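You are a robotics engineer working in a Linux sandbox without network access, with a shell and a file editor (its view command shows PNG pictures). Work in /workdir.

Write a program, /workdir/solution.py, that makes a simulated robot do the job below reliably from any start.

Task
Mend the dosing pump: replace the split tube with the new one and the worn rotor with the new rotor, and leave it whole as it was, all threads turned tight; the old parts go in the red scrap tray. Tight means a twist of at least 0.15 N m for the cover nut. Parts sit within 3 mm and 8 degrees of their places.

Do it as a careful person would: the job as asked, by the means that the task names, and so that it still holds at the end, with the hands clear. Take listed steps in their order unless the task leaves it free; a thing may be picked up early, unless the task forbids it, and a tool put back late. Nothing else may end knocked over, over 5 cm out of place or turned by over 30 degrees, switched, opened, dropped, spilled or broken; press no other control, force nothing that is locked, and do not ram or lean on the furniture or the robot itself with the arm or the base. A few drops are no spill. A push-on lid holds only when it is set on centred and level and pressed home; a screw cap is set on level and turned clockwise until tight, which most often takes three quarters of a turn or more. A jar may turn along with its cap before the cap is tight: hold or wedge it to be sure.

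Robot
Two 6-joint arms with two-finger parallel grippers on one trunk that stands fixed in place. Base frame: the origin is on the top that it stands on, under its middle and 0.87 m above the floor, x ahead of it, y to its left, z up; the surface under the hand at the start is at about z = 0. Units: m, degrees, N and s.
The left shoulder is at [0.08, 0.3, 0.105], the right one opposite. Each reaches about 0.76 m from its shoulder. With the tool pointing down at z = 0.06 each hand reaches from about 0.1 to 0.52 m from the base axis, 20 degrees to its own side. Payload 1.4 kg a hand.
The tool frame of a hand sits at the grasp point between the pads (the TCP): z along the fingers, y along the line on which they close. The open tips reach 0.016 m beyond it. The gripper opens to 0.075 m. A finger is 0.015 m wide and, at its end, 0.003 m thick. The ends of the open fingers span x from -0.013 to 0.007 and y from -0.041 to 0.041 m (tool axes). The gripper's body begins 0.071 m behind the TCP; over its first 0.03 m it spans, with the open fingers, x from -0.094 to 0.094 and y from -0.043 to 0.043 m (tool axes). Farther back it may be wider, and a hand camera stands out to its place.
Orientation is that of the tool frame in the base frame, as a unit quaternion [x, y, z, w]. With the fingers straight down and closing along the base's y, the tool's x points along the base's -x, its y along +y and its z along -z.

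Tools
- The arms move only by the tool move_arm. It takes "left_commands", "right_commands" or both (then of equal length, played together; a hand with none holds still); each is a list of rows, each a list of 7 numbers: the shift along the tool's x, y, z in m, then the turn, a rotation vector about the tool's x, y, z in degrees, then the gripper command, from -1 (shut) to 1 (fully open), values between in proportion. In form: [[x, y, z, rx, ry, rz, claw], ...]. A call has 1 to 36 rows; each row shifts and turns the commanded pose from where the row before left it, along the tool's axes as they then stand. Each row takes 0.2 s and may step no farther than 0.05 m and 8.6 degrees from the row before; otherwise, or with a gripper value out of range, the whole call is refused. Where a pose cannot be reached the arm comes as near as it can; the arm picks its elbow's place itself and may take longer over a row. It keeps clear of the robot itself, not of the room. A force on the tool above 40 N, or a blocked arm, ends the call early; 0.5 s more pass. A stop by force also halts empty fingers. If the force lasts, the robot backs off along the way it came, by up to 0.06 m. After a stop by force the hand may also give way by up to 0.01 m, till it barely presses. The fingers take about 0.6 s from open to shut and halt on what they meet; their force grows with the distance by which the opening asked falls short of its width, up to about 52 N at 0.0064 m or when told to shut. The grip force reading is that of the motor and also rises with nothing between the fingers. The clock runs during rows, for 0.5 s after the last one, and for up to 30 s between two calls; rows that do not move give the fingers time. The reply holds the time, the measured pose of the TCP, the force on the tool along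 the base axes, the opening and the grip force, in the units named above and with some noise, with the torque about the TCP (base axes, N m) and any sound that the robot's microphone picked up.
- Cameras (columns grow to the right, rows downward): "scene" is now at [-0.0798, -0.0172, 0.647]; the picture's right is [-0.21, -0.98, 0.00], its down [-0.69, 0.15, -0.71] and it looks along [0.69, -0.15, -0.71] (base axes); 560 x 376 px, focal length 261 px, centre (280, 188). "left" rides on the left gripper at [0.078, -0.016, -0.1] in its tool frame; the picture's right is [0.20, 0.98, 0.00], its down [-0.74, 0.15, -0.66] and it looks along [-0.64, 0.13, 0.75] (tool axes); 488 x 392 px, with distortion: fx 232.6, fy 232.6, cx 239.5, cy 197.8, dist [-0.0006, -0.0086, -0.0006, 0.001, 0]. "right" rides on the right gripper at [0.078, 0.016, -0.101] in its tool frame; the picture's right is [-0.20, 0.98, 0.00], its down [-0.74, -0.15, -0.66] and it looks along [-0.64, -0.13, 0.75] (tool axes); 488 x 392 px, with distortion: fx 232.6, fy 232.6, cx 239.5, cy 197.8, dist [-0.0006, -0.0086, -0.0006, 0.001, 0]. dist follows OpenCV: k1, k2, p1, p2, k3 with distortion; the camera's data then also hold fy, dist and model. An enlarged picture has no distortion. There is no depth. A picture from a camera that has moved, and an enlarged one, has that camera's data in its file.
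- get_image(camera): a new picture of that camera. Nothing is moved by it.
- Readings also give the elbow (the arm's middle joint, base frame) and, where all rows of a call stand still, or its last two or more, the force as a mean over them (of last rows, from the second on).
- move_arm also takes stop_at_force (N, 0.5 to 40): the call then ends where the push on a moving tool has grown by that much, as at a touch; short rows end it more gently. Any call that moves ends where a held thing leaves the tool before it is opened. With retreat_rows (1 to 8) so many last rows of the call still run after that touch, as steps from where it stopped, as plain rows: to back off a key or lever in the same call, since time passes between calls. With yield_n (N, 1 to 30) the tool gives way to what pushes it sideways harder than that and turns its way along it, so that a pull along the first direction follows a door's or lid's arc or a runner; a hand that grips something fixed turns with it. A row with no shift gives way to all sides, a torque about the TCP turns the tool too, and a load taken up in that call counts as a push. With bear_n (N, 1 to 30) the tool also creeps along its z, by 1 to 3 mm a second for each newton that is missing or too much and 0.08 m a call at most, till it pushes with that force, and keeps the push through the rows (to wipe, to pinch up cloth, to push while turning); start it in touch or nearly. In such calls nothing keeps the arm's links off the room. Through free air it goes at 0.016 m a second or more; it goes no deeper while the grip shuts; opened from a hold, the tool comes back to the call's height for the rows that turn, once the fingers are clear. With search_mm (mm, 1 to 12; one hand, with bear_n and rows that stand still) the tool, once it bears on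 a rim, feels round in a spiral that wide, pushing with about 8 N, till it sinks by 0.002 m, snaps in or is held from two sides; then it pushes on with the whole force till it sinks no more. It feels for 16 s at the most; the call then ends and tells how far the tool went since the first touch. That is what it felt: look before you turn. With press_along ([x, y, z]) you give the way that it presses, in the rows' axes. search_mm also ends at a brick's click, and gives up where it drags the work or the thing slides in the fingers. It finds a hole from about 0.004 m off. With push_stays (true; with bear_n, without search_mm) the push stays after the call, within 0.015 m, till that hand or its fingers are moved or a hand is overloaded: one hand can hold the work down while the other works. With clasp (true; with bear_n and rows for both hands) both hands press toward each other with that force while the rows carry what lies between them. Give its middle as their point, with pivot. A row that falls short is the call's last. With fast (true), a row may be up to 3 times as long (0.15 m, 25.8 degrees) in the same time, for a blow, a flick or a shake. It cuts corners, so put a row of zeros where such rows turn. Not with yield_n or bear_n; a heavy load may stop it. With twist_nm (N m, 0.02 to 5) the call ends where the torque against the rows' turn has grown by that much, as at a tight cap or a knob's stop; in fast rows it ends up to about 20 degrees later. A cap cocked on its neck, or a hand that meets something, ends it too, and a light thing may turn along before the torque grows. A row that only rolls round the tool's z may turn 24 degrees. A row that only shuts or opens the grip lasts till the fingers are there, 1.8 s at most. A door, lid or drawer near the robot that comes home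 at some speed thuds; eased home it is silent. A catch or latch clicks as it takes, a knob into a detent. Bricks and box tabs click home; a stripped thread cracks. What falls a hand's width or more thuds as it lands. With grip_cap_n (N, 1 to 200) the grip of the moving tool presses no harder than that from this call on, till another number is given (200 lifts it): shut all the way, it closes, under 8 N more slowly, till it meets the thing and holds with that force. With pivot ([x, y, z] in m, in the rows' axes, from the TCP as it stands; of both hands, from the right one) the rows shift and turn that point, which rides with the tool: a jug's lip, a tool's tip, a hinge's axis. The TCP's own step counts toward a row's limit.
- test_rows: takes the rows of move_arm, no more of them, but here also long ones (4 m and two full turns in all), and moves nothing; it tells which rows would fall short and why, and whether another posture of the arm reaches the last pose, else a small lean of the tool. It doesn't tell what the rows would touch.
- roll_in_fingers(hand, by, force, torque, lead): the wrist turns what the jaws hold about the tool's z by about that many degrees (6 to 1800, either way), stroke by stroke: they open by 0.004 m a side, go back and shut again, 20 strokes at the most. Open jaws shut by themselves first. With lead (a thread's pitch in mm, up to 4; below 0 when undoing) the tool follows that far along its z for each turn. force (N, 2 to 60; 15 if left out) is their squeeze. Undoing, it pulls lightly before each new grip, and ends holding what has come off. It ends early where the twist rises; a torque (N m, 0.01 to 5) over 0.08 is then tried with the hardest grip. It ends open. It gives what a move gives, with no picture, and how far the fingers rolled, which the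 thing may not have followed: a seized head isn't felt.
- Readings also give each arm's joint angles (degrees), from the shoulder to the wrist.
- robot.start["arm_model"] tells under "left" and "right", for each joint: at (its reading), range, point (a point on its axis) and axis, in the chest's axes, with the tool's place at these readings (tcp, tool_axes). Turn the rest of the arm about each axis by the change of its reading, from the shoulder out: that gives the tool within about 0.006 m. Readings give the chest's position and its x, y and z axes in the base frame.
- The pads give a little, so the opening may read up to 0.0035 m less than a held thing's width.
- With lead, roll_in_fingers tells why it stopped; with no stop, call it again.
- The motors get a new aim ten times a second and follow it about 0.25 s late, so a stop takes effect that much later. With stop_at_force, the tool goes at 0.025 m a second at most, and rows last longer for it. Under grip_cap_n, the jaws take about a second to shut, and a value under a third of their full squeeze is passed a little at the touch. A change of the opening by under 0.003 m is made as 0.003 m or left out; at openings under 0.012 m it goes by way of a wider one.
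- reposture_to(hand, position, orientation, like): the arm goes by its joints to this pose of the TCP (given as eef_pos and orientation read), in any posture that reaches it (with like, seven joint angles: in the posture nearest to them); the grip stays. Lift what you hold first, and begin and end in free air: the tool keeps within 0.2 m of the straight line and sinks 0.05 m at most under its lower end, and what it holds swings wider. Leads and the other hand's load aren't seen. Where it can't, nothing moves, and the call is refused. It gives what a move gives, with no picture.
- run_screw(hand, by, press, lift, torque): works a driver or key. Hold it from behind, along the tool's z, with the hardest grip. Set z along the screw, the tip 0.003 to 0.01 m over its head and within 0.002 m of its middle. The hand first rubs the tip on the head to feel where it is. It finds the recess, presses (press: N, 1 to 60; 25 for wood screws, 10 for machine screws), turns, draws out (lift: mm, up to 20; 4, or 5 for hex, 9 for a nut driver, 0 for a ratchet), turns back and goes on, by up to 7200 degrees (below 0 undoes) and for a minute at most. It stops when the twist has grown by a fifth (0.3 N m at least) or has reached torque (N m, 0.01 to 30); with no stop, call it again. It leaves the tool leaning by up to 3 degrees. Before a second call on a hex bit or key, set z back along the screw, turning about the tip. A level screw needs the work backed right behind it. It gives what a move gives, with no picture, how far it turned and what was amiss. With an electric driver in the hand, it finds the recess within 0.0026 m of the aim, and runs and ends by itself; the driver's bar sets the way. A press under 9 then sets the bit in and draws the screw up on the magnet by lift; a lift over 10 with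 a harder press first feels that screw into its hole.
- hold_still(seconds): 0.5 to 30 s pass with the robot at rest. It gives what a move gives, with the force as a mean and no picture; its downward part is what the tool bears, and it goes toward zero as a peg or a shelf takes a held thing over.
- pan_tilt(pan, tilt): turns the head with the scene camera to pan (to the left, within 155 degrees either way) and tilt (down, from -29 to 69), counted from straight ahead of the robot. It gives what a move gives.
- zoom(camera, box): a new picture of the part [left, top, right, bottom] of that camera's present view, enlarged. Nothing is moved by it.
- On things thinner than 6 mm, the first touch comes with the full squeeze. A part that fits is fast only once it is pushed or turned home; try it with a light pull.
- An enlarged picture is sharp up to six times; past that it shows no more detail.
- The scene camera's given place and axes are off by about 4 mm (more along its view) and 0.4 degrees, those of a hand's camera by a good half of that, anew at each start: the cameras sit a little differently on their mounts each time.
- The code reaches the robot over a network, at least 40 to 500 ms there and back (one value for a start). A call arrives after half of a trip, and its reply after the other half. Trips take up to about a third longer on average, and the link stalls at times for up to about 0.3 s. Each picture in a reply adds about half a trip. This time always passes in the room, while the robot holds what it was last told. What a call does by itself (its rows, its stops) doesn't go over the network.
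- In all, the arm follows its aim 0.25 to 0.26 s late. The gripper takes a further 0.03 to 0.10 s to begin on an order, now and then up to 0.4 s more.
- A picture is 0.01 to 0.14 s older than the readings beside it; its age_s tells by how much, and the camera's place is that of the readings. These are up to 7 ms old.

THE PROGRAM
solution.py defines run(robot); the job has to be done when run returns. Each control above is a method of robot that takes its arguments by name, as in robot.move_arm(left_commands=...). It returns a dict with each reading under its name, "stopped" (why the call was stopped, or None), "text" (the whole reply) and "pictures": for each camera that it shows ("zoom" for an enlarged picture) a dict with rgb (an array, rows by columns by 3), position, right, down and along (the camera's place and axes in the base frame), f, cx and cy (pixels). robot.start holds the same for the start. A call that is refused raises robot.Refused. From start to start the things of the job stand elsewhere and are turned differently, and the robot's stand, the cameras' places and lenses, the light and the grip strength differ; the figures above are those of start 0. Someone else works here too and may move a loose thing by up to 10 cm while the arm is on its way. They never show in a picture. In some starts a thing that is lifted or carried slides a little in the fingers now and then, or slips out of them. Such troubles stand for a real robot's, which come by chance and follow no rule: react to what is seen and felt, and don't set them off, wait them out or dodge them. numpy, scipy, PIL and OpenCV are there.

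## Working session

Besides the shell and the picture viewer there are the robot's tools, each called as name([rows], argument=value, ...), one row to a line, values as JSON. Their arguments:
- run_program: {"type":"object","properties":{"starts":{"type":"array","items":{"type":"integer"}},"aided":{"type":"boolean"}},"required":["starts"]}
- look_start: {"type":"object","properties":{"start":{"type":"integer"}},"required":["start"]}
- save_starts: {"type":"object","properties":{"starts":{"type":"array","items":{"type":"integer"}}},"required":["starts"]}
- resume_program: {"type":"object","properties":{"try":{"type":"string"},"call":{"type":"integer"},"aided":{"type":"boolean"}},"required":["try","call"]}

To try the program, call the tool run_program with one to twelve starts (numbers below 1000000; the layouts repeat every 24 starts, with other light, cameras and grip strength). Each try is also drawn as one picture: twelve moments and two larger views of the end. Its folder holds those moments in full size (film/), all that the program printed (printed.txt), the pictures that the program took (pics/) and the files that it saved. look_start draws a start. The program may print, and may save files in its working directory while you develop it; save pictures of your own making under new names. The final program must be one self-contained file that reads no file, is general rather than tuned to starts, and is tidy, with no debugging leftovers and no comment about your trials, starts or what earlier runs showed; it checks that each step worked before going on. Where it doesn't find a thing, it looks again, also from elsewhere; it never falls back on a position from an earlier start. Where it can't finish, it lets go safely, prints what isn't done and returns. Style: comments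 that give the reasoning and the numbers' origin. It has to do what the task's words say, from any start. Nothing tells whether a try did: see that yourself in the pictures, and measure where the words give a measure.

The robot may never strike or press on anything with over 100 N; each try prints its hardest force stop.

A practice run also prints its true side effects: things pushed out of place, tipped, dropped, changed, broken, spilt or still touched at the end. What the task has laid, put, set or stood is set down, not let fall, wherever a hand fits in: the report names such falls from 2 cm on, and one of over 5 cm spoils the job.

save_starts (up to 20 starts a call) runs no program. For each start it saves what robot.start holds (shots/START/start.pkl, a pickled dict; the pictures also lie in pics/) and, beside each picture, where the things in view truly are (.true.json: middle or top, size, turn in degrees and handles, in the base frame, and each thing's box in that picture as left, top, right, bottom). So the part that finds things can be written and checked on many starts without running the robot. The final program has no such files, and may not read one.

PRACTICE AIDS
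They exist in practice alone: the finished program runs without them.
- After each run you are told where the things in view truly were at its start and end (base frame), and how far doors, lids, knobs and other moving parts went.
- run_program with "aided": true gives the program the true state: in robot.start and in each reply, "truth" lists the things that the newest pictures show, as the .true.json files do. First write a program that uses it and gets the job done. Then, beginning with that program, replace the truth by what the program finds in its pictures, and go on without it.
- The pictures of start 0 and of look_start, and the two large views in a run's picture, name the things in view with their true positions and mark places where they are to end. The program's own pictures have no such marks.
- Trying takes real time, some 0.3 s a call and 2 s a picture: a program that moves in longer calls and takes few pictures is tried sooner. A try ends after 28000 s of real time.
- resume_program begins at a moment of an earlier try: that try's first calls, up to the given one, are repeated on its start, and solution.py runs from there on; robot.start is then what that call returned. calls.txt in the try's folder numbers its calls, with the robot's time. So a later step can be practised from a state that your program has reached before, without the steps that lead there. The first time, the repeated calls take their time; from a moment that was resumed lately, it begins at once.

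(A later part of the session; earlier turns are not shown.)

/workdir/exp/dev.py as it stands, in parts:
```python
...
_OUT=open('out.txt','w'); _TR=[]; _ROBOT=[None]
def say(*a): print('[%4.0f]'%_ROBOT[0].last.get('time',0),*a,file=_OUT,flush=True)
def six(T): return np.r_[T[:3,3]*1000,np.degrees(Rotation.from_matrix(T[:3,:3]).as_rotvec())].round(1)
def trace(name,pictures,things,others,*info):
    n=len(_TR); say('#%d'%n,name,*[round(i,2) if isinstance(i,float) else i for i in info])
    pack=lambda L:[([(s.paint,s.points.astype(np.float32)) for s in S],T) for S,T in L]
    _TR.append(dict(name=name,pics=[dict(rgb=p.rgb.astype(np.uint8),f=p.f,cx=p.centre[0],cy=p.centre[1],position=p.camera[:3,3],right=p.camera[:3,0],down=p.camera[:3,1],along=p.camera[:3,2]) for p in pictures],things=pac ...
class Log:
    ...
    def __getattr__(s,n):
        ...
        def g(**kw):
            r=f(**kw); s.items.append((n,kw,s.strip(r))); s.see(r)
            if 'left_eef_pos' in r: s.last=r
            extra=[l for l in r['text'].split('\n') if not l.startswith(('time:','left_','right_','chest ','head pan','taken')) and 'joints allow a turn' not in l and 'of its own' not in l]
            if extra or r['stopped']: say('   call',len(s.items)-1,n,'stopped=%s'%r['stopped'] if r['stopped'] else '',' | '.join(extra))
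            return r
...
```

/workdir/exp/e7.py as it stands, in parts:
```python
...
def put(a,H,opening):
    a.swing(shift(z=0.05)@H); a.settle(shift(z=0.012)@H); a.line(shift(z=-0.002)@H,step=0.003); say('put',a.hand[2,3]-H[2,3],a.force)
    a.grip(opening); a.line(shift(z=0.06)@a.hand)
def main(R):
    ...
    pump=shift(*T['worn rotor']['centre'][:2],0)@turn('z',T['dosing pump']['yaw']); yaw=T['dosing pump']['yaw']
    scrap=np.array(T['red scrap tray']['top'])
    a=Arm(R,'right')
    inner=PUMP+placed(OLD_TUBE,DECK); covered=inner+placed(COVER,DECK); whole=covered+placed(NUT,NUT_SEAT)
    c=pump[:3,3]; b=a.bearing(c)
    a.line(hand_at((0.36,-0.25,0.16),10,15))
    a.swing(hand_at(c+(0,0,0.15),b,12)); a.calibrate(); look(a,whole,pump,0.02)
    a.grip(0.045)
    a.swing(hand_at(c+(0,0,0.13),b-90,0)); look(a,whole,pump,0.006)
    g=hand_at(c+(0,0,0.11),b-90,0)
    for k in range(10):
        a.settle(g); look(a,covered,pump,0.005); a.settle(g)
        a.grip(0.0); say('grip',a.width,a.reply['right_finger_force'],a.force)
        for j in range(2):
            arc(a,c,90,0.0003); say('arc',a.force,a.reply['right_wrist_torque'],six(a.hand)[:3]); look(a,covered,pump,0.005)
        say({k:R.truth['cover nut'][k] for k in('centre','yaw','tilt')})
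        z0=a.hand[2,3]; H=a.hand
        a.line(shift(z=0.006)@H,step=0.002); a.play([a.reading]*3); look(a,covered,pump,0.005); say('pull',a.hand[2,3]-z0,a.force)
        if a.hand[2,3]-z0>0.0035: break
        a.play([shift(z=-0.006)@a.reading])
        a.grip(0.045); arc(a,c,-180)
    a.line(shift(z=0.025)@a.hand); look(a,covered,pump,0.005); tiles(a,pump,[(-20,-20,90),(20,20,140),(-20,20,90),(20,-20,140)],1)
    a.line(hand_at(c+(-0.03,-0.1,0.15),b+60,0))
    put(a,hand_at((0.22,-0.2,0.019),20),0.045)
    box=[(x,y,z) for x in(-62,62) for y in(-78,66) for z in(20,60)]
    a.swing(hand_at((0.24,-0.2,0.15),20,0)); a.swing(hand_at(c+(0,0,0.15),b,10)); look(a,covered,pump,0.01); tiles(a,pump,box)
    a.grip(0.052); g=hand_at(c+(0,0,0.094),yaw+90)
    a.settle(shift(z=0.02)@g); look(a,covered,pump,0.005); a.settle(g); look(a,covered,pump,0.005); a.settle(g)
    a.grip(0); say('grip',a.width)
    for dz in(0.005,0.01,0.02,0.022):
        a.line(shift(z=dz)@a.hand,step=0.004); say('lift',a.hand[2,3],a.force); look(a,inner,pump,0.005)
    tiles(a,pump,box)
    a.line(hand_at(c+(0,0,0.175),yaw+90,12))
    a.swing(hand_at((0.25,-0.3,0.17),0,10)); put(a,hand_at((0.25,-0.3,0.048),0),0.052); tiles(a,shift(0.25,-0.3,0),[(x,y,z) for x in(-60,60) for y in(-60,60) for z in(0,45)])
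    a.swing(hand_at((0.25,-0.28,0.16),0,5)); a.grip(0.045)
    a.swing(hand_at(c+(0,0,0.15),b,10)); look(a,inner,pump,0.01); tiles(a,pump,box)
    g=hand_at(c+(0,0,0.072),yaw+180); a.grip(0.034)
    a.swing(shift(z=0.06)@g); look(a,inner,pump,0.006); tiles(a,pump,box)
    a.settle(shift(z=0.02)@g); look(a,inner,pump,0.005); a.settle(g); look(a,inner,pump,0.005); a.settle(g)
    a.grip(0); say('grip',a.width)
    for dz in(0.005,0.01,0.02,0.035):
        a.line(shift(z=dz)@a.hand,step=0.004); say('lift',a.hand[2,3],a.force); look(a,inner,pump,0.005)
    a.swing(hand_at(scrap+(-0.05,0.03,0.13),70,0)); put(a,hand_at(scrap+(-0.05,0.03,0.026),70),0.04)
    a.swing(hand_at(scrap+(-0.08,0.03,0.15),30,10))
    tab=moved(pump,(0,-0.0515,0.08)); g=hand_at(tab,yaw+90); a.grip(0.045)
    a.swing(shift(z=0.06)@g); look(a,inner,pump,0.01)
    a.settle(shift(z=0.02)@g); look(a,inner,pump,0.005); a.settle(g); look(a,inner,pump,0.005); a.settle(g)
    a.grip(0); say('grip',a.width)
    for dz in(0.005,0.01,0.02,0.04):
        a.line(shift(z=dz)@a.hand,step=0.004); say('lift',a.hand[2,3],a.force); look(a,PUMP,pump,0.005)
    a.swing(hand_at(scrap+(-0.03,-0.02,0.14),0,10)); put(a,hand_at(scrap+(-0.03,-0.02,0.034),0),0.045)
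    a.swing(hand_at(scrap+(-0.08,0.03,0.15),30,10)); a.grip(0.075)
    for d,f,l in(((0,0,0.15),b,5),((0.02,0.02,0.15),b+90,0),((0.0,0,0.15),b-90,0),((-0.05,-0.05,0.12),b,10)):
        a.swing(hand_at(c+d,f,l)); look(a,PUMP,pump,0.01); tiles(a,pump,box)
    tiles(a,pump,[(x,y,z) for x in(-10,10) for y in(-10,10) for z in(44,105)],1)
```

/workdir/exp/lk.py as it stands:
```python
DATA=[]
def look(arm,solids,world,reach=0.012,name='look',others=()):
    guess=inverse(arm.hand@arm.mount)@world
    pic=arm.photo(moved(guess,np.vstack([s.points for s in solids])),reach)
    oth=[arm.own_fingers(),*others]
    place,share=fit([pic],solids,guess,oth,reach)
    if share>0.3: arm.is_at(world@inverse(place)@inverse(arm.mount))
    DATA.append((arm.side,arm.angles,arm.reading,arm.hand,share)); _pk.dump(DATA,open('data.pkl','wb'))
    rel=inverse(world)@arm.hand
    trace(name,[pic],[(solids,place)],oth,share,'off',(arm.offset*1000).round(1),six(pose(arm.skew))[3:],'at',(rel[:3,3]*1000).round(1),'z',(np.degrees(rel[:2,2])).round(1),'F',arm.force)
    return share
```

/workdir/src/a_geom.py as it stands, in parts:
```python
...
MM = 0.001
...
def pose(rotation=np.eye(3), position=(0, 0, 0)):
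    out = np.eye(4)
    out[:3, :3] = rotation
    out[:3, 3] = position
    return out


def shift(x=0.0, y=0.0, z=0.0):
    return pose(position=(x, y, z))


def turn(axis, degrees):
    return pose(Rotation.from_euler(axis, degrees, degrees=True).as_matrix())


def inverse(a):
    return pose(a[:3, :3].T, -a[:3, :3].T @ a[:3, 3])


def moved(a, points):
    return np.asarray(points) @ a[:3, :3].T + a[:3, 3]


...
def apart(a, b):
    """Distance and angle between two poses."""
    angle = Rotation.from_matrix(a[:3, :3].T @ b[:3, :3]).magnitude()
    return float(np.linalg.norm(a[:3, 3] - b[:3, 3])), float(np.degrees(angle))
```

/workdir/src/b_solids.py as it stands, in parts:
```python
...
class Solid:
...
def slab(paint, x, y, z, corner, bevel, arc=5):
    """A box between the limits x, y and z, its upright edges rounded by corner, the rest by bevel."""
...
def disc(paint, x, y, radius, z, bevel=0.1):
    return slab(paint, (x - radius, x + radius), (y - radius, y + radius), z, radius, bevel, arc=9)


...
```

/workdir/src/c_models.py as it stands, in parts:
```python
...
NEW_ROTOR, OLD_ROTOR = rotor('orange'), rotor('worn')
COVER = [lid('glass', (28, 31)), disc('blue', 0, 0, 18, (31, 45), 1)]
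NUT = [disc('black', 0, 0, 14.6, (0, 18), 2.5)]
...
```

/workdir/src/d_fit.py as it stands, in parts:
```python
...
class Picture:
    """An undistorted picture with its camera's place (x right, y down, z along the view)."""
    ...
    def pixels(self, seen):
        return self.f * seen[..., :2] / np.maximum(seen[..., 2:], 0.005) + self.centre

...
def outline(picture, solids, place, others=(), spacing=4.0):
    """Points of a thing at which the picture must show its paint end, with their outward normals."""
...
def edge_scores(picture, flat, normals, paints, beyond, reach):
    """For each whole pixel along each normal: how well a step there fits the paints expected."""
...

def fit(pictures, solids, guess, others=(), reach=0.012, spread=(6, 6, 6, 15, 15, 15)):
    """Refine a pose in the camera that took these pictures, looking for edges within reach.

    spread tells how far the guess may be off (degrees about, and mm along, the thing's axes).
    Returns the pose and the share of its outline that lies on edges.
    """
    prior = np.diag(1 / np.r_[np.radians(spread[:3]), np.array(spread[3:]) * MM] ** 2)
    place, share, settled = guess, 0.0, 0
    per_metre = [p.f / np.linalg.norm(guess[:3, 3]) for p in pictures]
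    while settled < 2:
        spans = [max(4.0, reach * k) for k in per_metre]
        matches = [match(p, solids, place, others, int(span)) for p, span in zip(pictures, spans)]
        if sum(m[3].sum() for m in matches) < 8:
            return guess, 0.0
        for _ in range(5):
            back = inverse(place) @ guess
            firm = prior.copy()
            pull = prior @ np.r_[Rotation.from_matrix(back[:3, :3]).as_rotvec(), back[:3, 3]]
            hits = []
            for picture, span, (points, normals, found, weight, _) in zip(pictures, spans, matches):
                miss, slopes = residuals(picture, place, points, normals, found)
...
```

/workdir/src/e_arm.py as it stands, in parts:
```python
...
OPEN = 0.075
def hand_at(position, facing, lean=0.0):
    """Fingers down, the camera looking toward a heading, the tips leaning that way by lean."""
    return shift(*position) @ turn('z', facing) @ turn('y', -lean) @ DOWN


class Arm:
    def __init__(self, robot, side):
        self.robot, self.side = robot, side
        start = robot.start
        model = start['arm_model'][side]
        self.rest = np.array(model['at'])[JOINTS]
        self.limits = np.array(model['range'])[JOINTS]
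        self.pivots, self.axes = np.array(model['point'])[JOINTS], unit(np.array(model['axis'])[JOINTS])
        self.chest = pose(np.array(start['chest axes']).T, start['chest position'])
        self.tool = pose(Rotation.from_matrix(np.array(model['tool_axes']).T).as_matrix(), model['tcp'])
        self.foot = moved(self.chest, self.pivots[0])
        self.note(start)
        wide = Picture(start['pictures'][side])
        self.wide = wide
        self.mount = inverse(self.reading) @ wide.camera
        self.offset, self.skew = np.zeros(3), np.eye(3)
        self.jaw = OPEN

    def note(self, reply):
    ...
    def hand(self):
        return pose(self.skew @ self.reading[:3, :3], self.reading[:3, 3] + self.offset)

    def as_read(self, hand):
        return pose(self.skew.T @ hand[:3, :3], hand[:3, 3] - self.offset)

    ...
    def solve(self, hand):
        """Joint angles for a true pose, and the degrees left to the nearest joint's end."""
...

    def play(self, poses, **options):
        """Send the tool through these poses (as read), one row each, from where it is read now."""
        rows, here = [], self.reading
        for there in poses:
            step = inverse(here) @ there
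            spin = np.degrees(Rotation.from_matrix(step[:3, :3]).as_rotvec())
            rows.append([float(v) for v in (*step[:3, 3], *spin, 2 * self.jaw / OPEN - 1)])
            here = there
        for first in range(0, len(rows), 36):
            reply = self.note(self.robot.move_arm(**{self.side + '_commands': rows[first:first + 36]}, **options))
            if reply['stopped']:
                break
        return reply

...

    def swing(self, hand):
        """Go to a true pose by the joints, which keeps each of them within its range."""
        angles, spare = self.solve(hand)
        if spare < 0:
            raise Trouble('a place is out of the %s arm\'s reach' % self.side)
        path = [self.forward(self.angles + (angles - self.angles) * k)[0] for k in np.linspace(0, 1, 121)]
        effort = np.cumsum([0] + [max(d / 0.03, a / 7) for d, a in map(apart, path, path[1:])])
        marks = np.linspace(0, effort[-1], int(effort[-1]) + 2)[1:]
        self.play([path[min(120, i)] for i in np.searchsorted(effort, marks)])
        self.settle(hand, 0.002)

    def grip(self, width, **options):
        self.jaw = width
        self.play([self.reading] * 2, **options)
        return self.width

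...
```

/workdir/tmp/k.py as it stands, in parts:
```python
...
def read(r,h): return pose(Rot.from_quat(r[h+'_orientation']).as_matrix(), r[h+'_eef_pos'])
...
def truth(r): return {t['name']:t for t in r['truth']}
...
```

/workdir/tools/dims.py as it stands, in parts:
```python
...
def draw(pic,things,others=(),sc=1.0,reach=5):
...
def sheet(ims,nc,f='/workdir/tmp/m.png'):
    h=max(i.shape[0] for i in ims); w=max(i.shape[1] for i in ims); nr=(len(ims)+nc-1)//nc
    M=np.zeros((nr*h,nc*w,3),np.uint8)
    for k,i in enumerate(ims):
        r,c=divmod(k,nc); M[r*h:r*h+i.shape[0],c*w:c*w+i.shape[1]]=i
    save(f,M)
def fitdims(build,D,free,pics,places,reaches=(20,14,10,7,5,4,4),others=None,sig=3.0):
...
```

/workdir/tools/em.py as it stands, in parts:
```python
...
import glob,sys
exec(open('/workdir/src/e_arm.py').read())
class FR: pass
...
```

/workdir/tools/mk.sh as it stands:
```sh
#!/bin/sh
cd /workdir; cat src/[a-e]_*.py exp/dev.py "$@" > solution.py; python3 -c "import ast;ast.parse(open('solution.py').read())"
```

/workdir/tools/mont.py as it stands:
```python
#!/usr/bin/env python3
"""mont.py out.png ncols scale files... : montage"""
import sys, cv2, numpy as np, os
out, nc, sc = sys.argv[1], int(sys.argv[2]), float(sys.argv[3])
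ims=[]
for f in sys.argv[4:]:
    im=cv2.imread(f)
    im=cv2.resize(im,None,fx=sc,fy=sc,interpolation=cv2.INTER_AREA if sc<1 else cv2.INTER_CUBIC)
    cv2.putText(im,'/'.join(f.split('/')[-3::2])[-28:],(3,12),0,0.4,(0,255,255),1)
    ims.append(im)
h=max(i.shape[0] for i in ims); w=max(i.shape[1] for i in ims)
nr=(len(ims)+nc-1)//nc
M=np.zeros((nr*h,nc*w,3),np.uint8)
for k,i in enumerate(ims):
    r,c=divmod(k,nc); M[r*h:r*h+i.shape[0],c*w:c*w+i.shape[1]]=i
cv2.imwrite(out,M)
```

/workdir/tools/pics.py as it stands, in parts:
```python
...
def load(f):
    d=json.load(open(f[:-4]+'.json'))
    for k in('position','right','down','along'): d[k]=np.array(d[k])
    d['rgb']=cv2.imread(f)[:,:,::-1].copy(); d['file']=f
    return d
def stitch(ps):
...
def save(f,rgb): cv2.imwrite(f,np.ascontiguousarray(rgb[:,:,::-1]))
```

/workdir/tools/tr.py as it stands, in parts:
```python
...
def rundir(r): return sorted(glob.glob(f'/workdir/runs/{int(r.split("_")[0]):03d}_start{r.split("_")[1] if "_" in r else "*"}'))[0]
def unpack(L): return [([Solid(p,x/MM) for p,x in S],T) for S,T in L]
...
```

View /workdir/tmp/m.png

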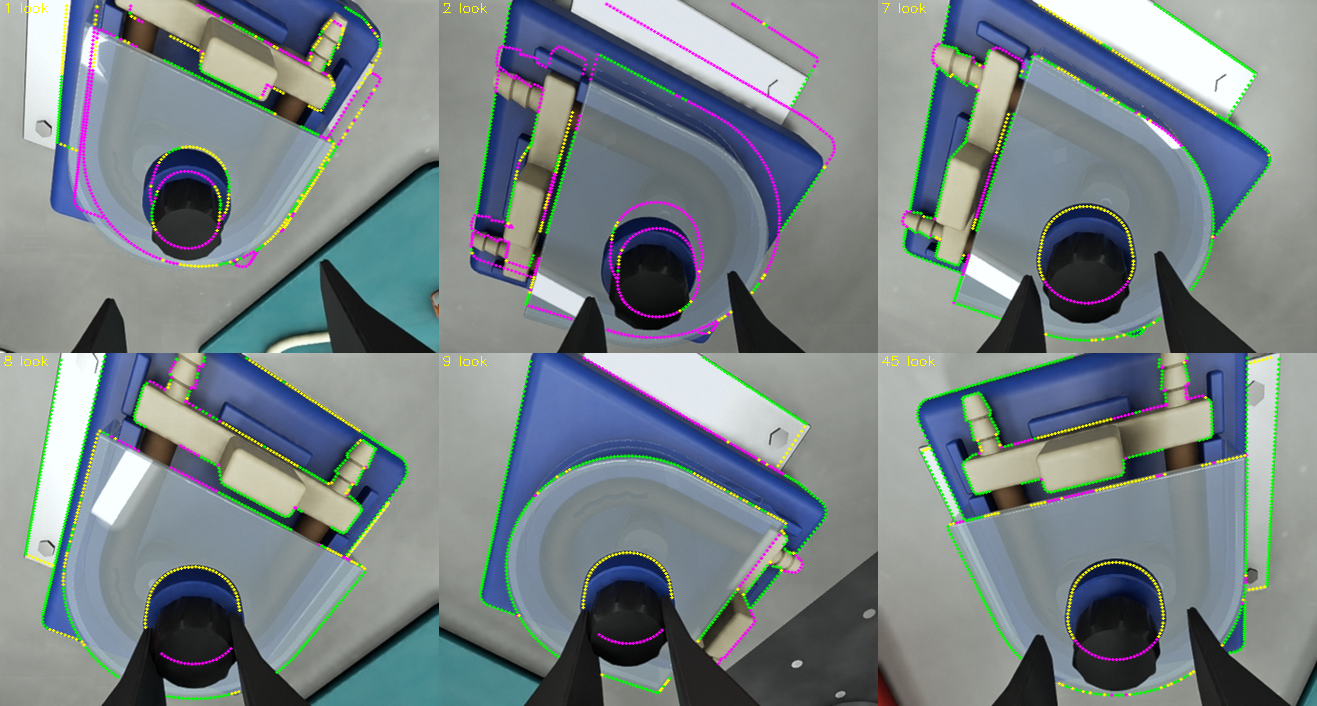

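```bash
cd /workdir; python3 - <<'EOF'
s=open('src/d_fit.py').read()
s=s.replace('''def fit(pictures,''','''def vote(picture, solids, place, others, reach):
    """Slide, turn and scale the outline within reach to where most of it meets fitting edges."""
    points, normals, paints, beyond, _ = outline(picture, solids, place, others, spacing=6.0)
    if len(points) < 10:
        return place
    seen = moved(place, points)
    flat, middle = picture.pixels(seen), seen.mean(0)
    distance = np.linalg.norm(middle)
    span = reach * picture.f / middle[2]
    wide = int(1.7 * span) + 1
    score = edge_scores(picture, flat, normals, paints, beyond, wide)[0]
    score = gaussian_filter1d(np.minimum(score, 0.4), max(1.0, span / 16), axis=1)
    grid = np.linspace(-span, span, 25)
    slides = np.stack(np.meshgrid(grid, grid), -1).reshape(-1, 2)
    best = (-1.0, place)
    for nearer in np.linspace(-0.5, 0.5, 3) * reach:
        for spin in np.linspace(-1, 1, 5) * min(0.1, 5 * reach):
            about = pose(Rotation.from_rotvec(spin * middle / distance).as_matrix(), nearer * middle / distance)
            start = np.sum((picture.pixels(moved(about, seen)) - flat) * normals, axis=1)
            column = np.rint(start + slides @ normals.T).astype(int) + wide
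            votes = score[np.arange(len(flat)), np.clip(column, 0, 2 * wide)].sum(1)
            if votes.max() > best[0]:
                best = (votes.max(), shift(*slides[votes.argmax()] * middle[2] / picture.f) @ about @ place)
    return best[1]


def fit(pictures,''')
s=s.replace('''    per_metre = [p.f / np.linalg.norm(guess[:3, 3]) for p in pictures]
''','''    per_metre = [p.f / np.linalg.norm(guess[:3, 3]) for p in pictures]
    while reach > 3.5 * MM:
        place = vote(pictures[0], solids, place, others, reach)
        reach = max(0.4 * reach, 3 * MM)
''')
open('src/d_fit.py','w').write(s)
s=open('src/e_arm.py').read()
s=s.replace('''        self.jaw = OPEN
''','''        self.jaw, self.aim = OPEN, self.reading
''')
i=s.index('    def play('); j=s.index('    def swing(')
s=s[:i]+'''    def play(self, steps, **options):
        """Run one row for each step: a pose (as read) to aim at, or a number to set the jaw to."""
        rows = []
        for there in steps:
            if np.ndim(there) == 0:
                self.jaw, there = there, self.aim
            step = inverse(self.aim) @ there
            spin = np.degrees(Rotation.from_matrix(step[:3, :3]).as_rotvec())
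            rows.append([round(float(v), 6) for v in (*step[:3, 3], *spin, 2 * self.jaw / OPEN - 1)])
            self.aim = there
        for first in range(0, len(rows), 36):
            reply = self.note(self.robot.move_arm(**{self.side + '_commands': rows[first:first + 36]}, **options))
            if reply['stopped'] or 'out of reach' in reply['text']:
                self.aim = self.reading
                break
        return reply

    def straight(self, hand, step=0.015):
        """Steps that lead straight from the present aim to a true pose."""
        here, goal = self.aim, self.as_read(hand)
        distance, angle = apart(here, goal)
        count = int(max(distance / step, angle / 6)) + 1
        spin = Rotation.from_matrix(goal[:3, :3] @ here[:3, :3].T).as_rotvec()
        return [pose(Rotation.from_rotvec(spin * k).as_matrix() @ here[:3, :3],
                     here[:3, 3] + (goal[:3, 3] - here[:3, 3]) * k) for k in np.arange(1, count + 1) / count]

    def line(self, hand, step=0.015, **options):
        return self.play(self.straight(hand, step), **options)

    def settle(self, hand, within=0.7 * MM):
        """In free air only: sag and friction leave the tool off its aim, so add what is missing."""
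        for _ in range(4):
            self.aim = self.reading
            distance, angle = apart(self.hand, hand)
            if distance < within and angle < 0.5:
                break
            self.line(hand)

'''+s[j:]
s=s.replace('''        self.play([path[min(120, i)]''','''        self.aim = path[0]
        self.play([path[min(120, i)]''')
s=s.replace('''        self.jaw = width
        self.play([self.reading] * 2, **options)''','''        self.play([width], **options)''')
open('src/e_arm.py','w').write(s)
s=open('src/c_models.py').read()
s=s.replace("disc('blue', 0, 0, 18, (31, 45), 1)","disc('blue', 0, 0, 19, (31, 45), 1)")
open('src/c_models.py','w').write(s)
s=open('exp/dev.py').read()
s=s.replace("'chest ','head pan','taken')","'chest ','head pan','taken','stops so far')")
s=s.replace("'stopped=%s'%r['stopped'] if r['stopped'] else '',","'STOP' if r['stopped'] else '',")
s=s.replace("def say(*a): print('[%4.0f]'%_ROBOT[0].last.get('time',0),","_T0=_tm.time()\ndef say(*a): print('[%d|%d]'%(_ROBOT[0].last.get('time',0),_tm.time()-_T0),")
s=s.replace("*a,file=_OUT","*[round(float(x),4) if isinstance(x,(float,np.floating)) else x for x in a],file=_OUT")
open('exp/dev.py','w').write(s)
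EOF
cat > tools/refit.py <<'EOF'
from tr import *
import time
rng=np.random.default_rng(0)
TR=pickle.load(open(rundir('9')+'/trace.pkl','rb'))
for k in(7,8,9,11,44,45):
    t=TR[k]; p=Picture(t['pics'][0]); (S,T),=unpack(t['things']); O=unpack(t['others']); res=[]; t0=time.time()
    for i in range(12):
        g=pose(Rotation.from_rotvec(np.radians(rng.normal(0,2,3))).as_matrix(),rng.normal(0,0.006,3))@T
        q,s=fit([p],S,g,O,0.025); res.append(round(apart(q,T)[0]*1000,1))
    print(k,res,round((time.time()-t0)/12,2))
EOF
cd tools; python3 refit.py; cd ..
python3 - <<'EOF'
s=open('exp/e7.py').read()
i=s.index("    g=hand_at(c+(0,0,0.11),b-90,0)"); j=s.index("    a.line(shift(z=0.025)@a.hand)")
s=s[:i]+'''    g=hand_at(c+(0,0,0.11),b-90,10)
    a.settle(g); look(a,covered,pump,0.005); a.settle(g)
    at=lambda f,dz=0:a.as_read(hand_at(c+(0,0,0.11+dz),b+f,10))
    say([a.solve(hand_at(c+(0,0,0.11),b+f,10))[1] for f in(-105,0,105)])
    fs=np.linspace(-105,105,11)
    a.play([at(-105)],fast=True)
    for k in range(24):
        a.play([a.aim,0.0]+[at(f,0.002) for f in fs[1:]]+[at(105,0.002)],fast=True); z0=a.hand[2,3]; f0=a.force
        a.play([at(105,0.007),at(105,0.012)])
        say(k,'pull',a.hand[2,3]-z0,f0,a.force,a.width)
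        if k%4==0: R.zoom(camera='scene',box=[100,100,460,370]); say([R.truth['cover nut'][k] for k in('centre','yaw')],R.truth['dosing pump']['yaw'])
        if a.hand[2,3]-z0>0.005: break
        a.play([at(105),0.043]+[at(f) for f in fs[::-1][1:]],fast=True)
    else: return
    look(a,covered,pump,0.005)
'''+s[j:]
s=s.replace("b-90,0)); look(a,whole,pump,0.006)","b-90,10)); look(a,whole,pump,0.008)")
s=s.replace("say('lift',a.hand[2,3],a.force); look(a,inner,pump,0.005)","say('lift',a.hand[2,3],a.force); look(a,inner,pump,0.005); assert a.force[2]>-13")
s=s.replace("a.line(shift(z=dz)@a.hand,step=0.004)","a.line(shift(z=dz)@g,step=0.004)").replace("(0.005,0.01,0.02,0.022)","(0.005,0.015,0.035,0.058)").replace("(0.005,0.01,0.02,0.035)","(0.005,0.015,0.035,0.065)").replace("(0.005,0.01,0.02,0.04)","(0.005,0.015,0.035,0.065)")
s=s.replace("g=hand_at(c+(0,0,0.094),yaw+90)","g=hand_at(c+(0,0,0.095),yaw+90,10)").replace("hand_at(c+(0,0,0.175),yaw+90,12)","hand_at(c+(0,0,0.175),yaw+90,20)").replace("put(a,hand_at((0.25,-0.3,0.048),0),0.052)","put(a,hand_at((0.25,-0.3,0.049),0,10),0.052)")
s=s.replace("put(a,hand_at((0.22,-0.2,0.019),20),0.045)","put(a,hand_at((0.22,-0.2,0.017),20,10),0.045)")
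s=s.replace("((0,0,0.15),b,5),((0.02,0.02,0.15),b+90,0),((0.0,0,0.15),b-90,0)","((0,0,0.15),b,12),((0.0,0.0,0.15),b+90,10),((0.0,0,0.15),b-90,10)")
open('exp/e7.py','w').write(s)
s=open('exp/lk.py').read()
s=s.replace("share,'off',(arm.offset*1000).round(1),six(pose(arm.skew))[3:],","share,")
open('exp/lk.py','w').write(s)
EOF
tools/mk.sh exp/lk.py exp/e7.py
```

```text
7 [0.0, 2.8, 0.5, 0.0, 0.0, 1.8, 0.2, 1.1, 2.6, 1.8, 0.3, 2.6] 0.22
8 [1.4, 1.0, 0.7, 0.5, 0.4, 0.1, 0.4, 0.9, 0.7, 0.3, 0.6, 0.2] 0.22
9 [0.3, 4.1, 0.3, 4.1, 3.3, 2.6, 4.1, 0.8, 7.9, 4.1, 0.2, 2.4] 0.16
11 [0.4, 0.7, 2.6, 0.5, 0.2, 2.0, 0.2, 1.6, 0.0, 1.3, 0.5, 3.6] 0.23
44 [2.6, 3.0, 0.6, 0.2, 1.0, 0.4, 0.6, 0.7, 0.7, 0.7, 0.9, 1.4] 0.21
45 [6.8, 0.0, 0.0, 0.0, 0.0, 0.0, 0.5, 0.1, 1.0, 0.0, 6.1, 0.0] 0.22
```

run_program(starts=[8,6], aided=true)

```text
start 8: the program ran to its end; ended at 241 s after 233 calls; force stops 1, the hardest at 40 N; side effects: none; picture: runs/010_start8/film.png
truly, at the start (base frame, m): dosing pump middle [0.279, -0.047, 0.051], turned -79.0 degrees; new tube middle [0.417, 0.203, 0.021], turned -135.0 degrees; new rotor middle [0.291, 0.249, 0.016], turned -109.0 degrees; pump cover middle [0.289, -0.045, 0.069], turned -79.0 degrees; cover nut middle [0.285, -0.046, 0.1], turned -79.0 degrees; split tube middle [0.269, -0.049, 0.063], turned -79.0 degrees; worn rotor middle [0.285, -0.046, 0.058], turned -79.0 degrees; red scrap tray top [0.432, -0.296, 0.004], turned -91.0 degrees; scrap tray middle [0.432, -0.296, 0.016], turned -91.0 degrees; spares tray middle [0.358, 0.22, 0.006], turned -91.0 degrees; pump leaflet middle [0.7, 0.027, 0.133], turned -96.0 degrees
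truly, at the end (base frame, m): dosing pump middle [0.276, -0.046, 0.051], turned -80.0 degrees; new tube middle [0.417, 0.203, 0.021], turned -135.0 degrees; new rotor middle [0.291, 0.249, 0.016], turned -109.0 degrees; pump cover middle [0.256, -0.306, 0.023], turned -92.0 degrees; cover nut middle [0.227, -0.204, 0.009], turned -69.0 degrees; split tube middle [0.439, -0.321, 0.029], turned -94.0 degrees; worn rotor middle [0.384, -0.267, 0.016], turned -111.0 degrees; red scrap tray top [0.432, -0.295, 0.004], turned -91.0 degrees; spares tray middle [0.358, 0.22, 0.006], turned -91.0 degrees; scrap tray middle [0.432, -0.295, 0.016], turned -91.0 degrees; pump leaflet middle [0.7, 0.027, 0.133], turned -96.0 degrees

start 6: the program ran to its end; ended at 264 s after 255 calls; force stops 0; side effects: none; picture: runs/010_start6/film.png
truly, at the start (base frame, m): dosing pump middle [0.311, -0.062, 0.051], turned -87.0 degrees; new tube middle [0.331, 0.256, 0.021], turned -89.0 degrees; new rotor middle [0.331, 0.173, 0.016], turned -143.0 degrees; pump cover middle [0.322, -0.061, 0.069], turned -87.0 degrees; cover nut middle [0.317, -0.061, 0.1], turned -87.0 degrees; split tube middle [0.301, -0.062, 0.063], turned -87.0 degrees; worn rotor middle [0.317, -0.061, 0.058], turned -87.0 degrees; red scrap tray top [0.455, -0.285, 0.004], turned -102.0 degrees; scrap tray middle [0.455, -0.285, 0.016], turned -102.0 degrees; spares tray middle [0.298, 0.193, 0.006], turned -89.0 degrees; pump leaflet middle [0.723, 0.034, 0.133], turned -89.0 degrees
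truly, at the end (base frame, m): dosing pump middle [0.311, -0.061, 0.051], turned -87.0 degrees; new tube middle [0.331, 0.256, 0.021], turned -89.0 degrees; new rotor middle [0.331, 0.173, 0.016], turned -143.0 degrees; pump cover middle [0.255, -0.299, 0.023], turned -90.0 degrees; cover nut middle [0.223, -0.2, 0.009], turned -65.0 degrees; split tube middle [0.463, -0.302, 0.029], turned -92.0 degrees; worn rotor middle [0.406, -0.246, 0.016], turned -111.0 degrees; red scrap tray top [0.455, -0.285, 0.004], turned -102.0 degrees; spares tray middle [0.298, 0.193, 0.006], turned -89.0 degrees; scrap tray middle [0.455, -0.285, 0.016], turned -102.0 degrees; pump leaflet middle [0.723, 0.034, 0.133], turned -89.0 degrees
```

```bash
cd /workdir; sed -E 's/ +/ /g' runs/010_start8/out.txt | cut -c1-150 | head -120; tail -3 runs/010_start6/out.txt
```

```text
[3|2] #0 calibrate 0.94 [ 0.2 0.3 -0.1]
[3|3] #1 look 0.64 at [ -6.9 -4.1 152.4] z [-8.2 10.6] F [ 1.2 0.5 -0.4]
[8|7] #2 look 0.8 at [ -1.7 0.9 128.1] z [7.6 7.7] F [-2.4 -0.5 -0.8]
[12|10] #3 look 0.68 at [ 0.9 1.7 109.1] z [7.8 6. ] F [ 1.3 2.3 -0.2]
[14|11] [7.945167795659884, 19.74455140986096, 6.8944969101498685]
[20|18] 0 pull 0.0008 [-1.5 -0.5 -1. ] [-1.5 -4.5 -5.6] 0.0288
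[20|19] [[0.285, -0.046, 0.101], 131.0] -79.0
[28|30] 1 pull 0.001 [-0.9 -1. 0.4] [-1.2 -3.6 -4.8] 0.028
[35|40] 2 pull 0.0013 [ 0.2 -2.2 -2.6] [-1.9 -2.4 -9. ] 0.0279
[43|49] 3 pull 0.0012 [-0.2 -1.2 0.3] [-2.1 -4. -6.7] 0.0286
[51|58] 4 pull 0.0005 [1.8 1.1 0.2] [-1.5 -3.6 -7.2] 0.0288
[51|59] [[0.284, -0.045, 0.103], -115.0] -79.0
[58|67] 5 pull 0.0005 [-1.3 -1. -1.9] [-2.3 -3.2 -9.5] 0.0288
[66|75] 6 pull 0.0012 [-1.6 -2.4 -4. ] [-0.9 -1.2 -9.4] 0.0281
[74|83] 7 pull 0.0012 [-0.4 -0.4 0.3] [-1.2 -1.4 -8. ] 0.0279
[81|92] 8 pull 0.001 [-2.1 -2.3 -1.5] [ -1.8 -3.8 -10.1] 0.0279
[81|93] [[0.283, -0.045, 0.106], 7.0] -80.0
[89|101] 9 pull 0.0008 [ 0.5 -1. -0.5] [-2.5 -2.5 -9.1] 0.0284
[97|109] 10 pull 0.0094 [0.9 0.8 0. ] [ 1. -0.8 0.7] 0.0288
[97|110] #4 look 0.66 at [ 1.3 -3.2 121.9] z [-4.7 -7.7] F [ 1. -0.8 0.7]
[98|111] call 52 move_arm right hand out of reach, approached as far as the arm can: row 2 (row 2: joint 4 at its end (1 is at the shoulder); short by
[98|112] #5 look 0.67 at [ 1.9 -4.3 140.6] z [-4.7 -7.7] F [ 0.2 -0.2 -0.5]
[109|125] put -0.0002 [ 0.1 -0.1 -0.1]
[115|130] #6 look 0.82 at [ -2.5 2.3 149.8] z [-6.7 7.1] F [1.4 1.9 0.8]
[122|137] #7 look 0.86 at [ -0.5 0.4 116.4] z [-0.6 10. ] F [ 0.3 0.7 -0.1]
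[125|140] #8 look 0.8 at [ 0.3 0.6 94.3] z [-0.1 9.9] F [ 0.8 -0.1 0.4]
[128|142] grip 0.0368
[129|143] lift 0.0979 [-1. -0.5 -1.5]
[129|144] #9 look 0.59 at [ 0.5 -0.2 97.4] z [0.1 9.6] F [-1. -0.5 -1.5]
[130|145] lift 0.1061 [-1.3 -0.8 -1.3]
[130|146] #10 look 0.59 at [ 0.2 -0.2 106.6] z [0.2 9.6] F [-1.3 -0.8 -1.3]
[132|148] lift 0.1277 [-0.3 0.2 -1.2]
[132|149] #11 look 0.6 at [ 0.7 -0.7 127.4] z [0.2 9.4] F [-0.3 0.2 -1.2]
[134|150] lift 0.152 [-0.4 -1.2 -1.4]
[134|151] #12 look 0.61 at [ 0.6 -0.9 152.3] z [0.1 9.7] F [-0.4 -1.2 -1.4]
[145|163] put -0.0004 [-0.2 0.9 2.6]
[152|171] #13 look 0.88 at [ -0.4 -2.8 149.9] z [-5. 7.9] F [-1.1 -1.9 -1.3]
[158|177] #14 look 0.7 at [ 0.7 -0.6 130.5] z [0.2 0. ] F [-0.5 -0.6 -1. ]
[161|182] #15 look 0.59 at [-0.5 0.1 91.8] z [0.3 0.1] F [-0.3 0.5 0. ]
[164|185] #16 look 0.52 at [-0.3 0.5 70.6] z [0.2 0.1] F [0.4 0. 0.3]
[167|186] grip 0.0193
[168|188] lift 0.0741 [ 0.8 0.2 -1. ]
[168|188] #17 look 0.57 at [ 0.1 -0.3 74.3] z [ 0.1 -0.3] F [ 0.8 0.2 -1. ]
[169|190] lift 0.0842 [ 0.4 0.8 -1. ]
[169|190] #18 look 0.61 at [ 0.1 -0.4 83.9] z [-0. -0.2] F [ 0.4 0.8 -1. ]
[171|192] lift 0.1057 [-1.6 -2. -1.1]
[171|193] #19 look 0.61 at [ 0.7 -1.4 106.4] z [ 0.1 -0.3] F [-1.6 -2. -1.1]
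[174|195] lift 0.1375 [-0.2 -0.4 -1.3]
[174|196] #20 look 0.69 at [ 1.2 -1.8 137.2] z [-0.2 -0.3] F [-0.2 -0.4 -1.3]
[182|204] put -0.0005 [ 0.1 -0.5 0.4]
[190|210] #21 look 0.88 at [ 2.7 -47.5 139.3] z [-0. -0.1] F [-1.4 -1.5 -0.1]
[192|212] #22 look 0.87 at [ -0. -50.9 99.8] z [ 0.1 -0.3] F [1.2 0.5 0.2]
[194|213] #23 look 0.84 at [ -0.3 -51.8 79.8] z [-0. -0.1] F [ 0.4 -1. 0.7]
[196|215] grip 0.0251
[197|216] lift 0.0836 [-1.1 -0.2 -1.2]
[197|217] #24 look 0.97 at [ -0.4 -51. 83.4] z [ 0.2 -0.5] F [-1.1 -0.2 -1.2]
[199|218] lift 0.0916 [-1.8 -1.6 -1.5]
[199|219] #25 look 0.94 at [ -0.3 -51.1 91.9] z [ 0.4 -0.5] F [-1.8 -1.6 -1.5]
[200|221] lift 0.1126 [ 0.6 0.8 -0.6]
[200|221] #26 look 0.84 at [ -0.8 -51.1 112.5] z [ 0.2 -0.1] F [ 0.6 0.8 -0.6]
[203|224] lift 0.144 [-1. 0.1 -0.4]
[203|224] #27 look 0.72 at [ -0.7 -50.7 144.6] z [-0. -0.1] F [-1. 0.1 -0.4]
[213|236] put 0.0183 [ 1.7 -1.6 22.6]
[214|237] call 191 move_arm STOP stopped in row 1 (right hand): the force on the tool passed its limit at 40 N (the readings are from after the stop);
[221|243] #28 look 0.95 at [ -2. -2.3 153.7] z [-7.1 9.2] F [-1.6 -1.4 -2.1]
[226|248] #29 look 0.83 at [ 2.8 -0.7 149.9] z [-8. -5.8] F [ 0.6 0.6 -0.2]
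[234|256] #30 look 0.88 at [ -0.4 3.6 149.4] z [7.6 6. ] F [-2. -1.8 -1.8]
[239|263] #31 look 0.68 at [ 41.9 -60.5 120.6] z [-6.4 7.6] F [ 0.6 1.2 -0.4]
[239|267] real 268 cpu 5
[256|271] #30 look 0.7 at [ -2.3   1.  151.2] z [7.8 5.8] F [-1.9 -0.1 -0.5]
[261|278] #31 look 0.54 at [ 50.5 -54.  118.9] z [-6.9  7.3] F [ 0.2 -0.7 -0.4]
[261|283] real 283 cpu 5
```

```bash
cd /workdir; python3 - <<'EOF'
import sys; sys.path.insert(0,'tools')
from pics import *
def tilegroups(run):
    fs=sorted(glob.glob(run+'/pics/*.png'))[3:]; G=[]; cur=None
    for f in fs:
        if 'zoom' not in f:
            if cur is None: cur=[]
            else: G.append(stitch(cur)); cur=None
        elif cur is not None: cur.append(load(f))
    return G
for s in(8,6):
    G=tilegroups(f'runs/010_start{s}'); pickle.dump(G,open(f'tmp/G{s}.pkl','wb'))
    for i,g in enumerate(G): save(f'tmp/s{s}_{i}.png',g['rgb'])
    print([g['rgb'].shape[:2] for g in G])
EOF
tools/mont.py tmp/m.png 3 0.56 tmp/s8_{2,3,5,6,7,8}.png
```

```text
[(392, 488), (758, 979), (773, 978), (785, 962), (775, 979), (784, 946), (755, 978), (771, 978), (756, 978), (783, 923), (391, 488)]
[(392, 488), (757, 978), (775, 978), (785, 938), (762, 978), (784, 945), (758, 979), (773, 979), (762, 978), (783, 927), (391, 488)]
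```

View /workdir/tmp/m.png

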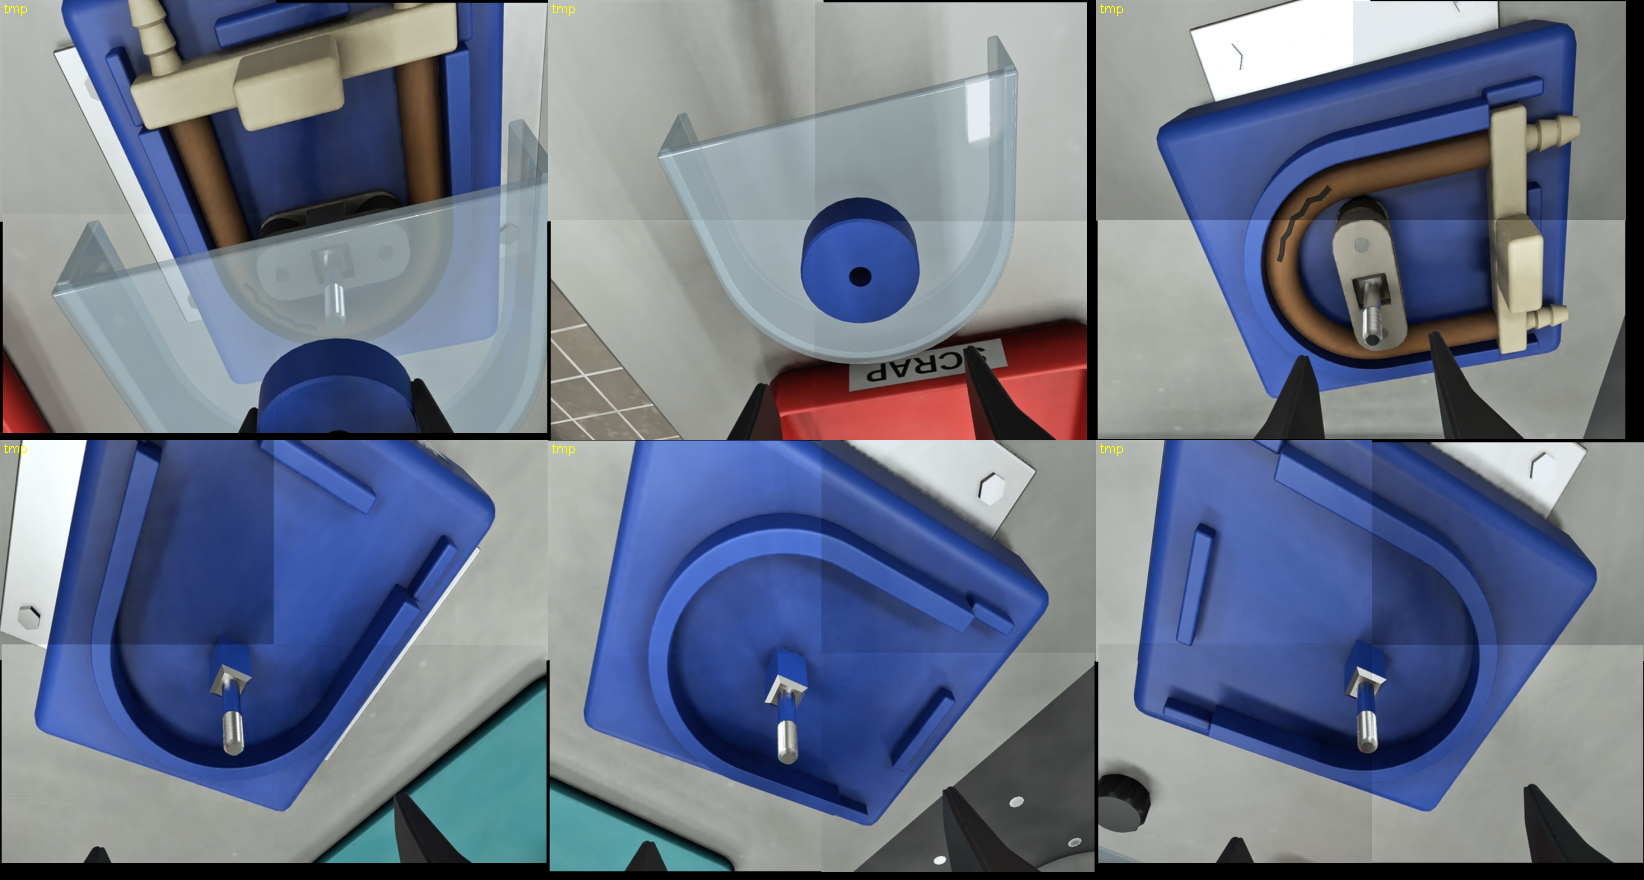

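```bash
cd /workdir/tools; cat > d4.py <<'EOF'
from dims import *
exec(open('/workdir/src/c_models.py').read())
exec(open('/workdir/src/e_arm.py').read())
G=[Picture(g) for s in(8,6) for g in pickle.load(open(f'/workdir/tmp/G{s}.pkl','rb'))]
W=[shift(0.282,-0.046,0)@turn('z',-80)]*11+[shift(0.317,-0.061,0)@turn('z',-87)]*11
PD=dict(px=60,py0=-76,py1=64,pz0=4,pr=6,pb=6,lx=82,ly0=-58,ly1=49.5,lz=4,btx=72,bty0=-48,bty1=38,btr=4.3,btz=8,sr=3,sz0=88,sz1=102,sb=1.5,q=5.5,qz=66,qt=3.5,qz1=70)
def body(d):
    S=[slab('blue',(-d['px'],d['px']),(d['py0'],d['py1']),(d['pz0'],46),d['pr'],d['pb']),
       slab('plate',(-d['lx'],d['lx']),(d['ly0'],d['ly1']),(0,d['lz']),0.1,0.1,2),slab('hidden', (-41, 41), (-76.3, -75), (10, 36), 0.1, 0.1, arc=2),
       disc('pale',0,0,d['sr'],(d['sz0'],d['sz1']),d['sb']),
       Solid('pale',[(x*r,y*r,z) for x in(-1,1) for y in(-1,1) for r,z in((d['q'],d['qz']),(d['qt'],d['qz1']))]),disc('hidden',0,0,3,(70,86))]
    S+=[disc('bolt',s*d['btx'],y,d['btr'],(d['btz']-0.3,d['btz'])) for s in(-1,1) for y in(d['bty0'],d['bty1'])]
    return S
if __name__=='__main__':
    idx=[6,7,8,9,17,18,19,20]; pics=[G[i] for i in idx]; pl=[]
    for i,p in zip(idx,pics):
        q,s=fit([p],body(PD),inverse(p.camera)@W[i],(),0.02); pl.append(q); print(round(s,2),end=' ')
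    D,pl=fitdims(body,PD,[k for k in PD if k not in('px','sz0')],pics,pl,reaches=(20,14,10,7,5,4,4))
    pickle.dump((idx,pl,D),open('/workdir/tmp/d4.pkl','wb'))
    sheet([draw(pics[k],[(body(D),pl[k])],sc=0.6) for k in(3,5)]+[cv2.resize(G[10].rgb.astype(np.uint8)[:,100:390],None,fx=1.2,fy=1.2)],3)
EOF
rm ../tmp/m.png; python3 d4.py
```

```text
0.84 0.71 0.78 0.41 0.82 0.76 0.61 0.46 share [0.93 0.72 0.84 0.58 0.92 0.71 0.77 0.54]
py0=-76.16(0.03) py1=63.93(0.04) pz0=5.76(0.33) pr=6.01(0.06) pb=5.77(0.22) lx=81.45(0.03) ly0=-57.32(0.08) ly1=49.42(0.07) lz=5.95(0.17) btx=71.03(0.03) bty0=-48.20(0.05) bty1=38.07(0.07) btr=4.09(0.02) btz=9.12(0.16) sr=3.17(0.03) sz1=100.21(0.30) sb=-0.56(0.25) q=5.33(0.02) qz=66.06(0.16) qt=4.03(0.20) qz1=68.23(0.34)
```

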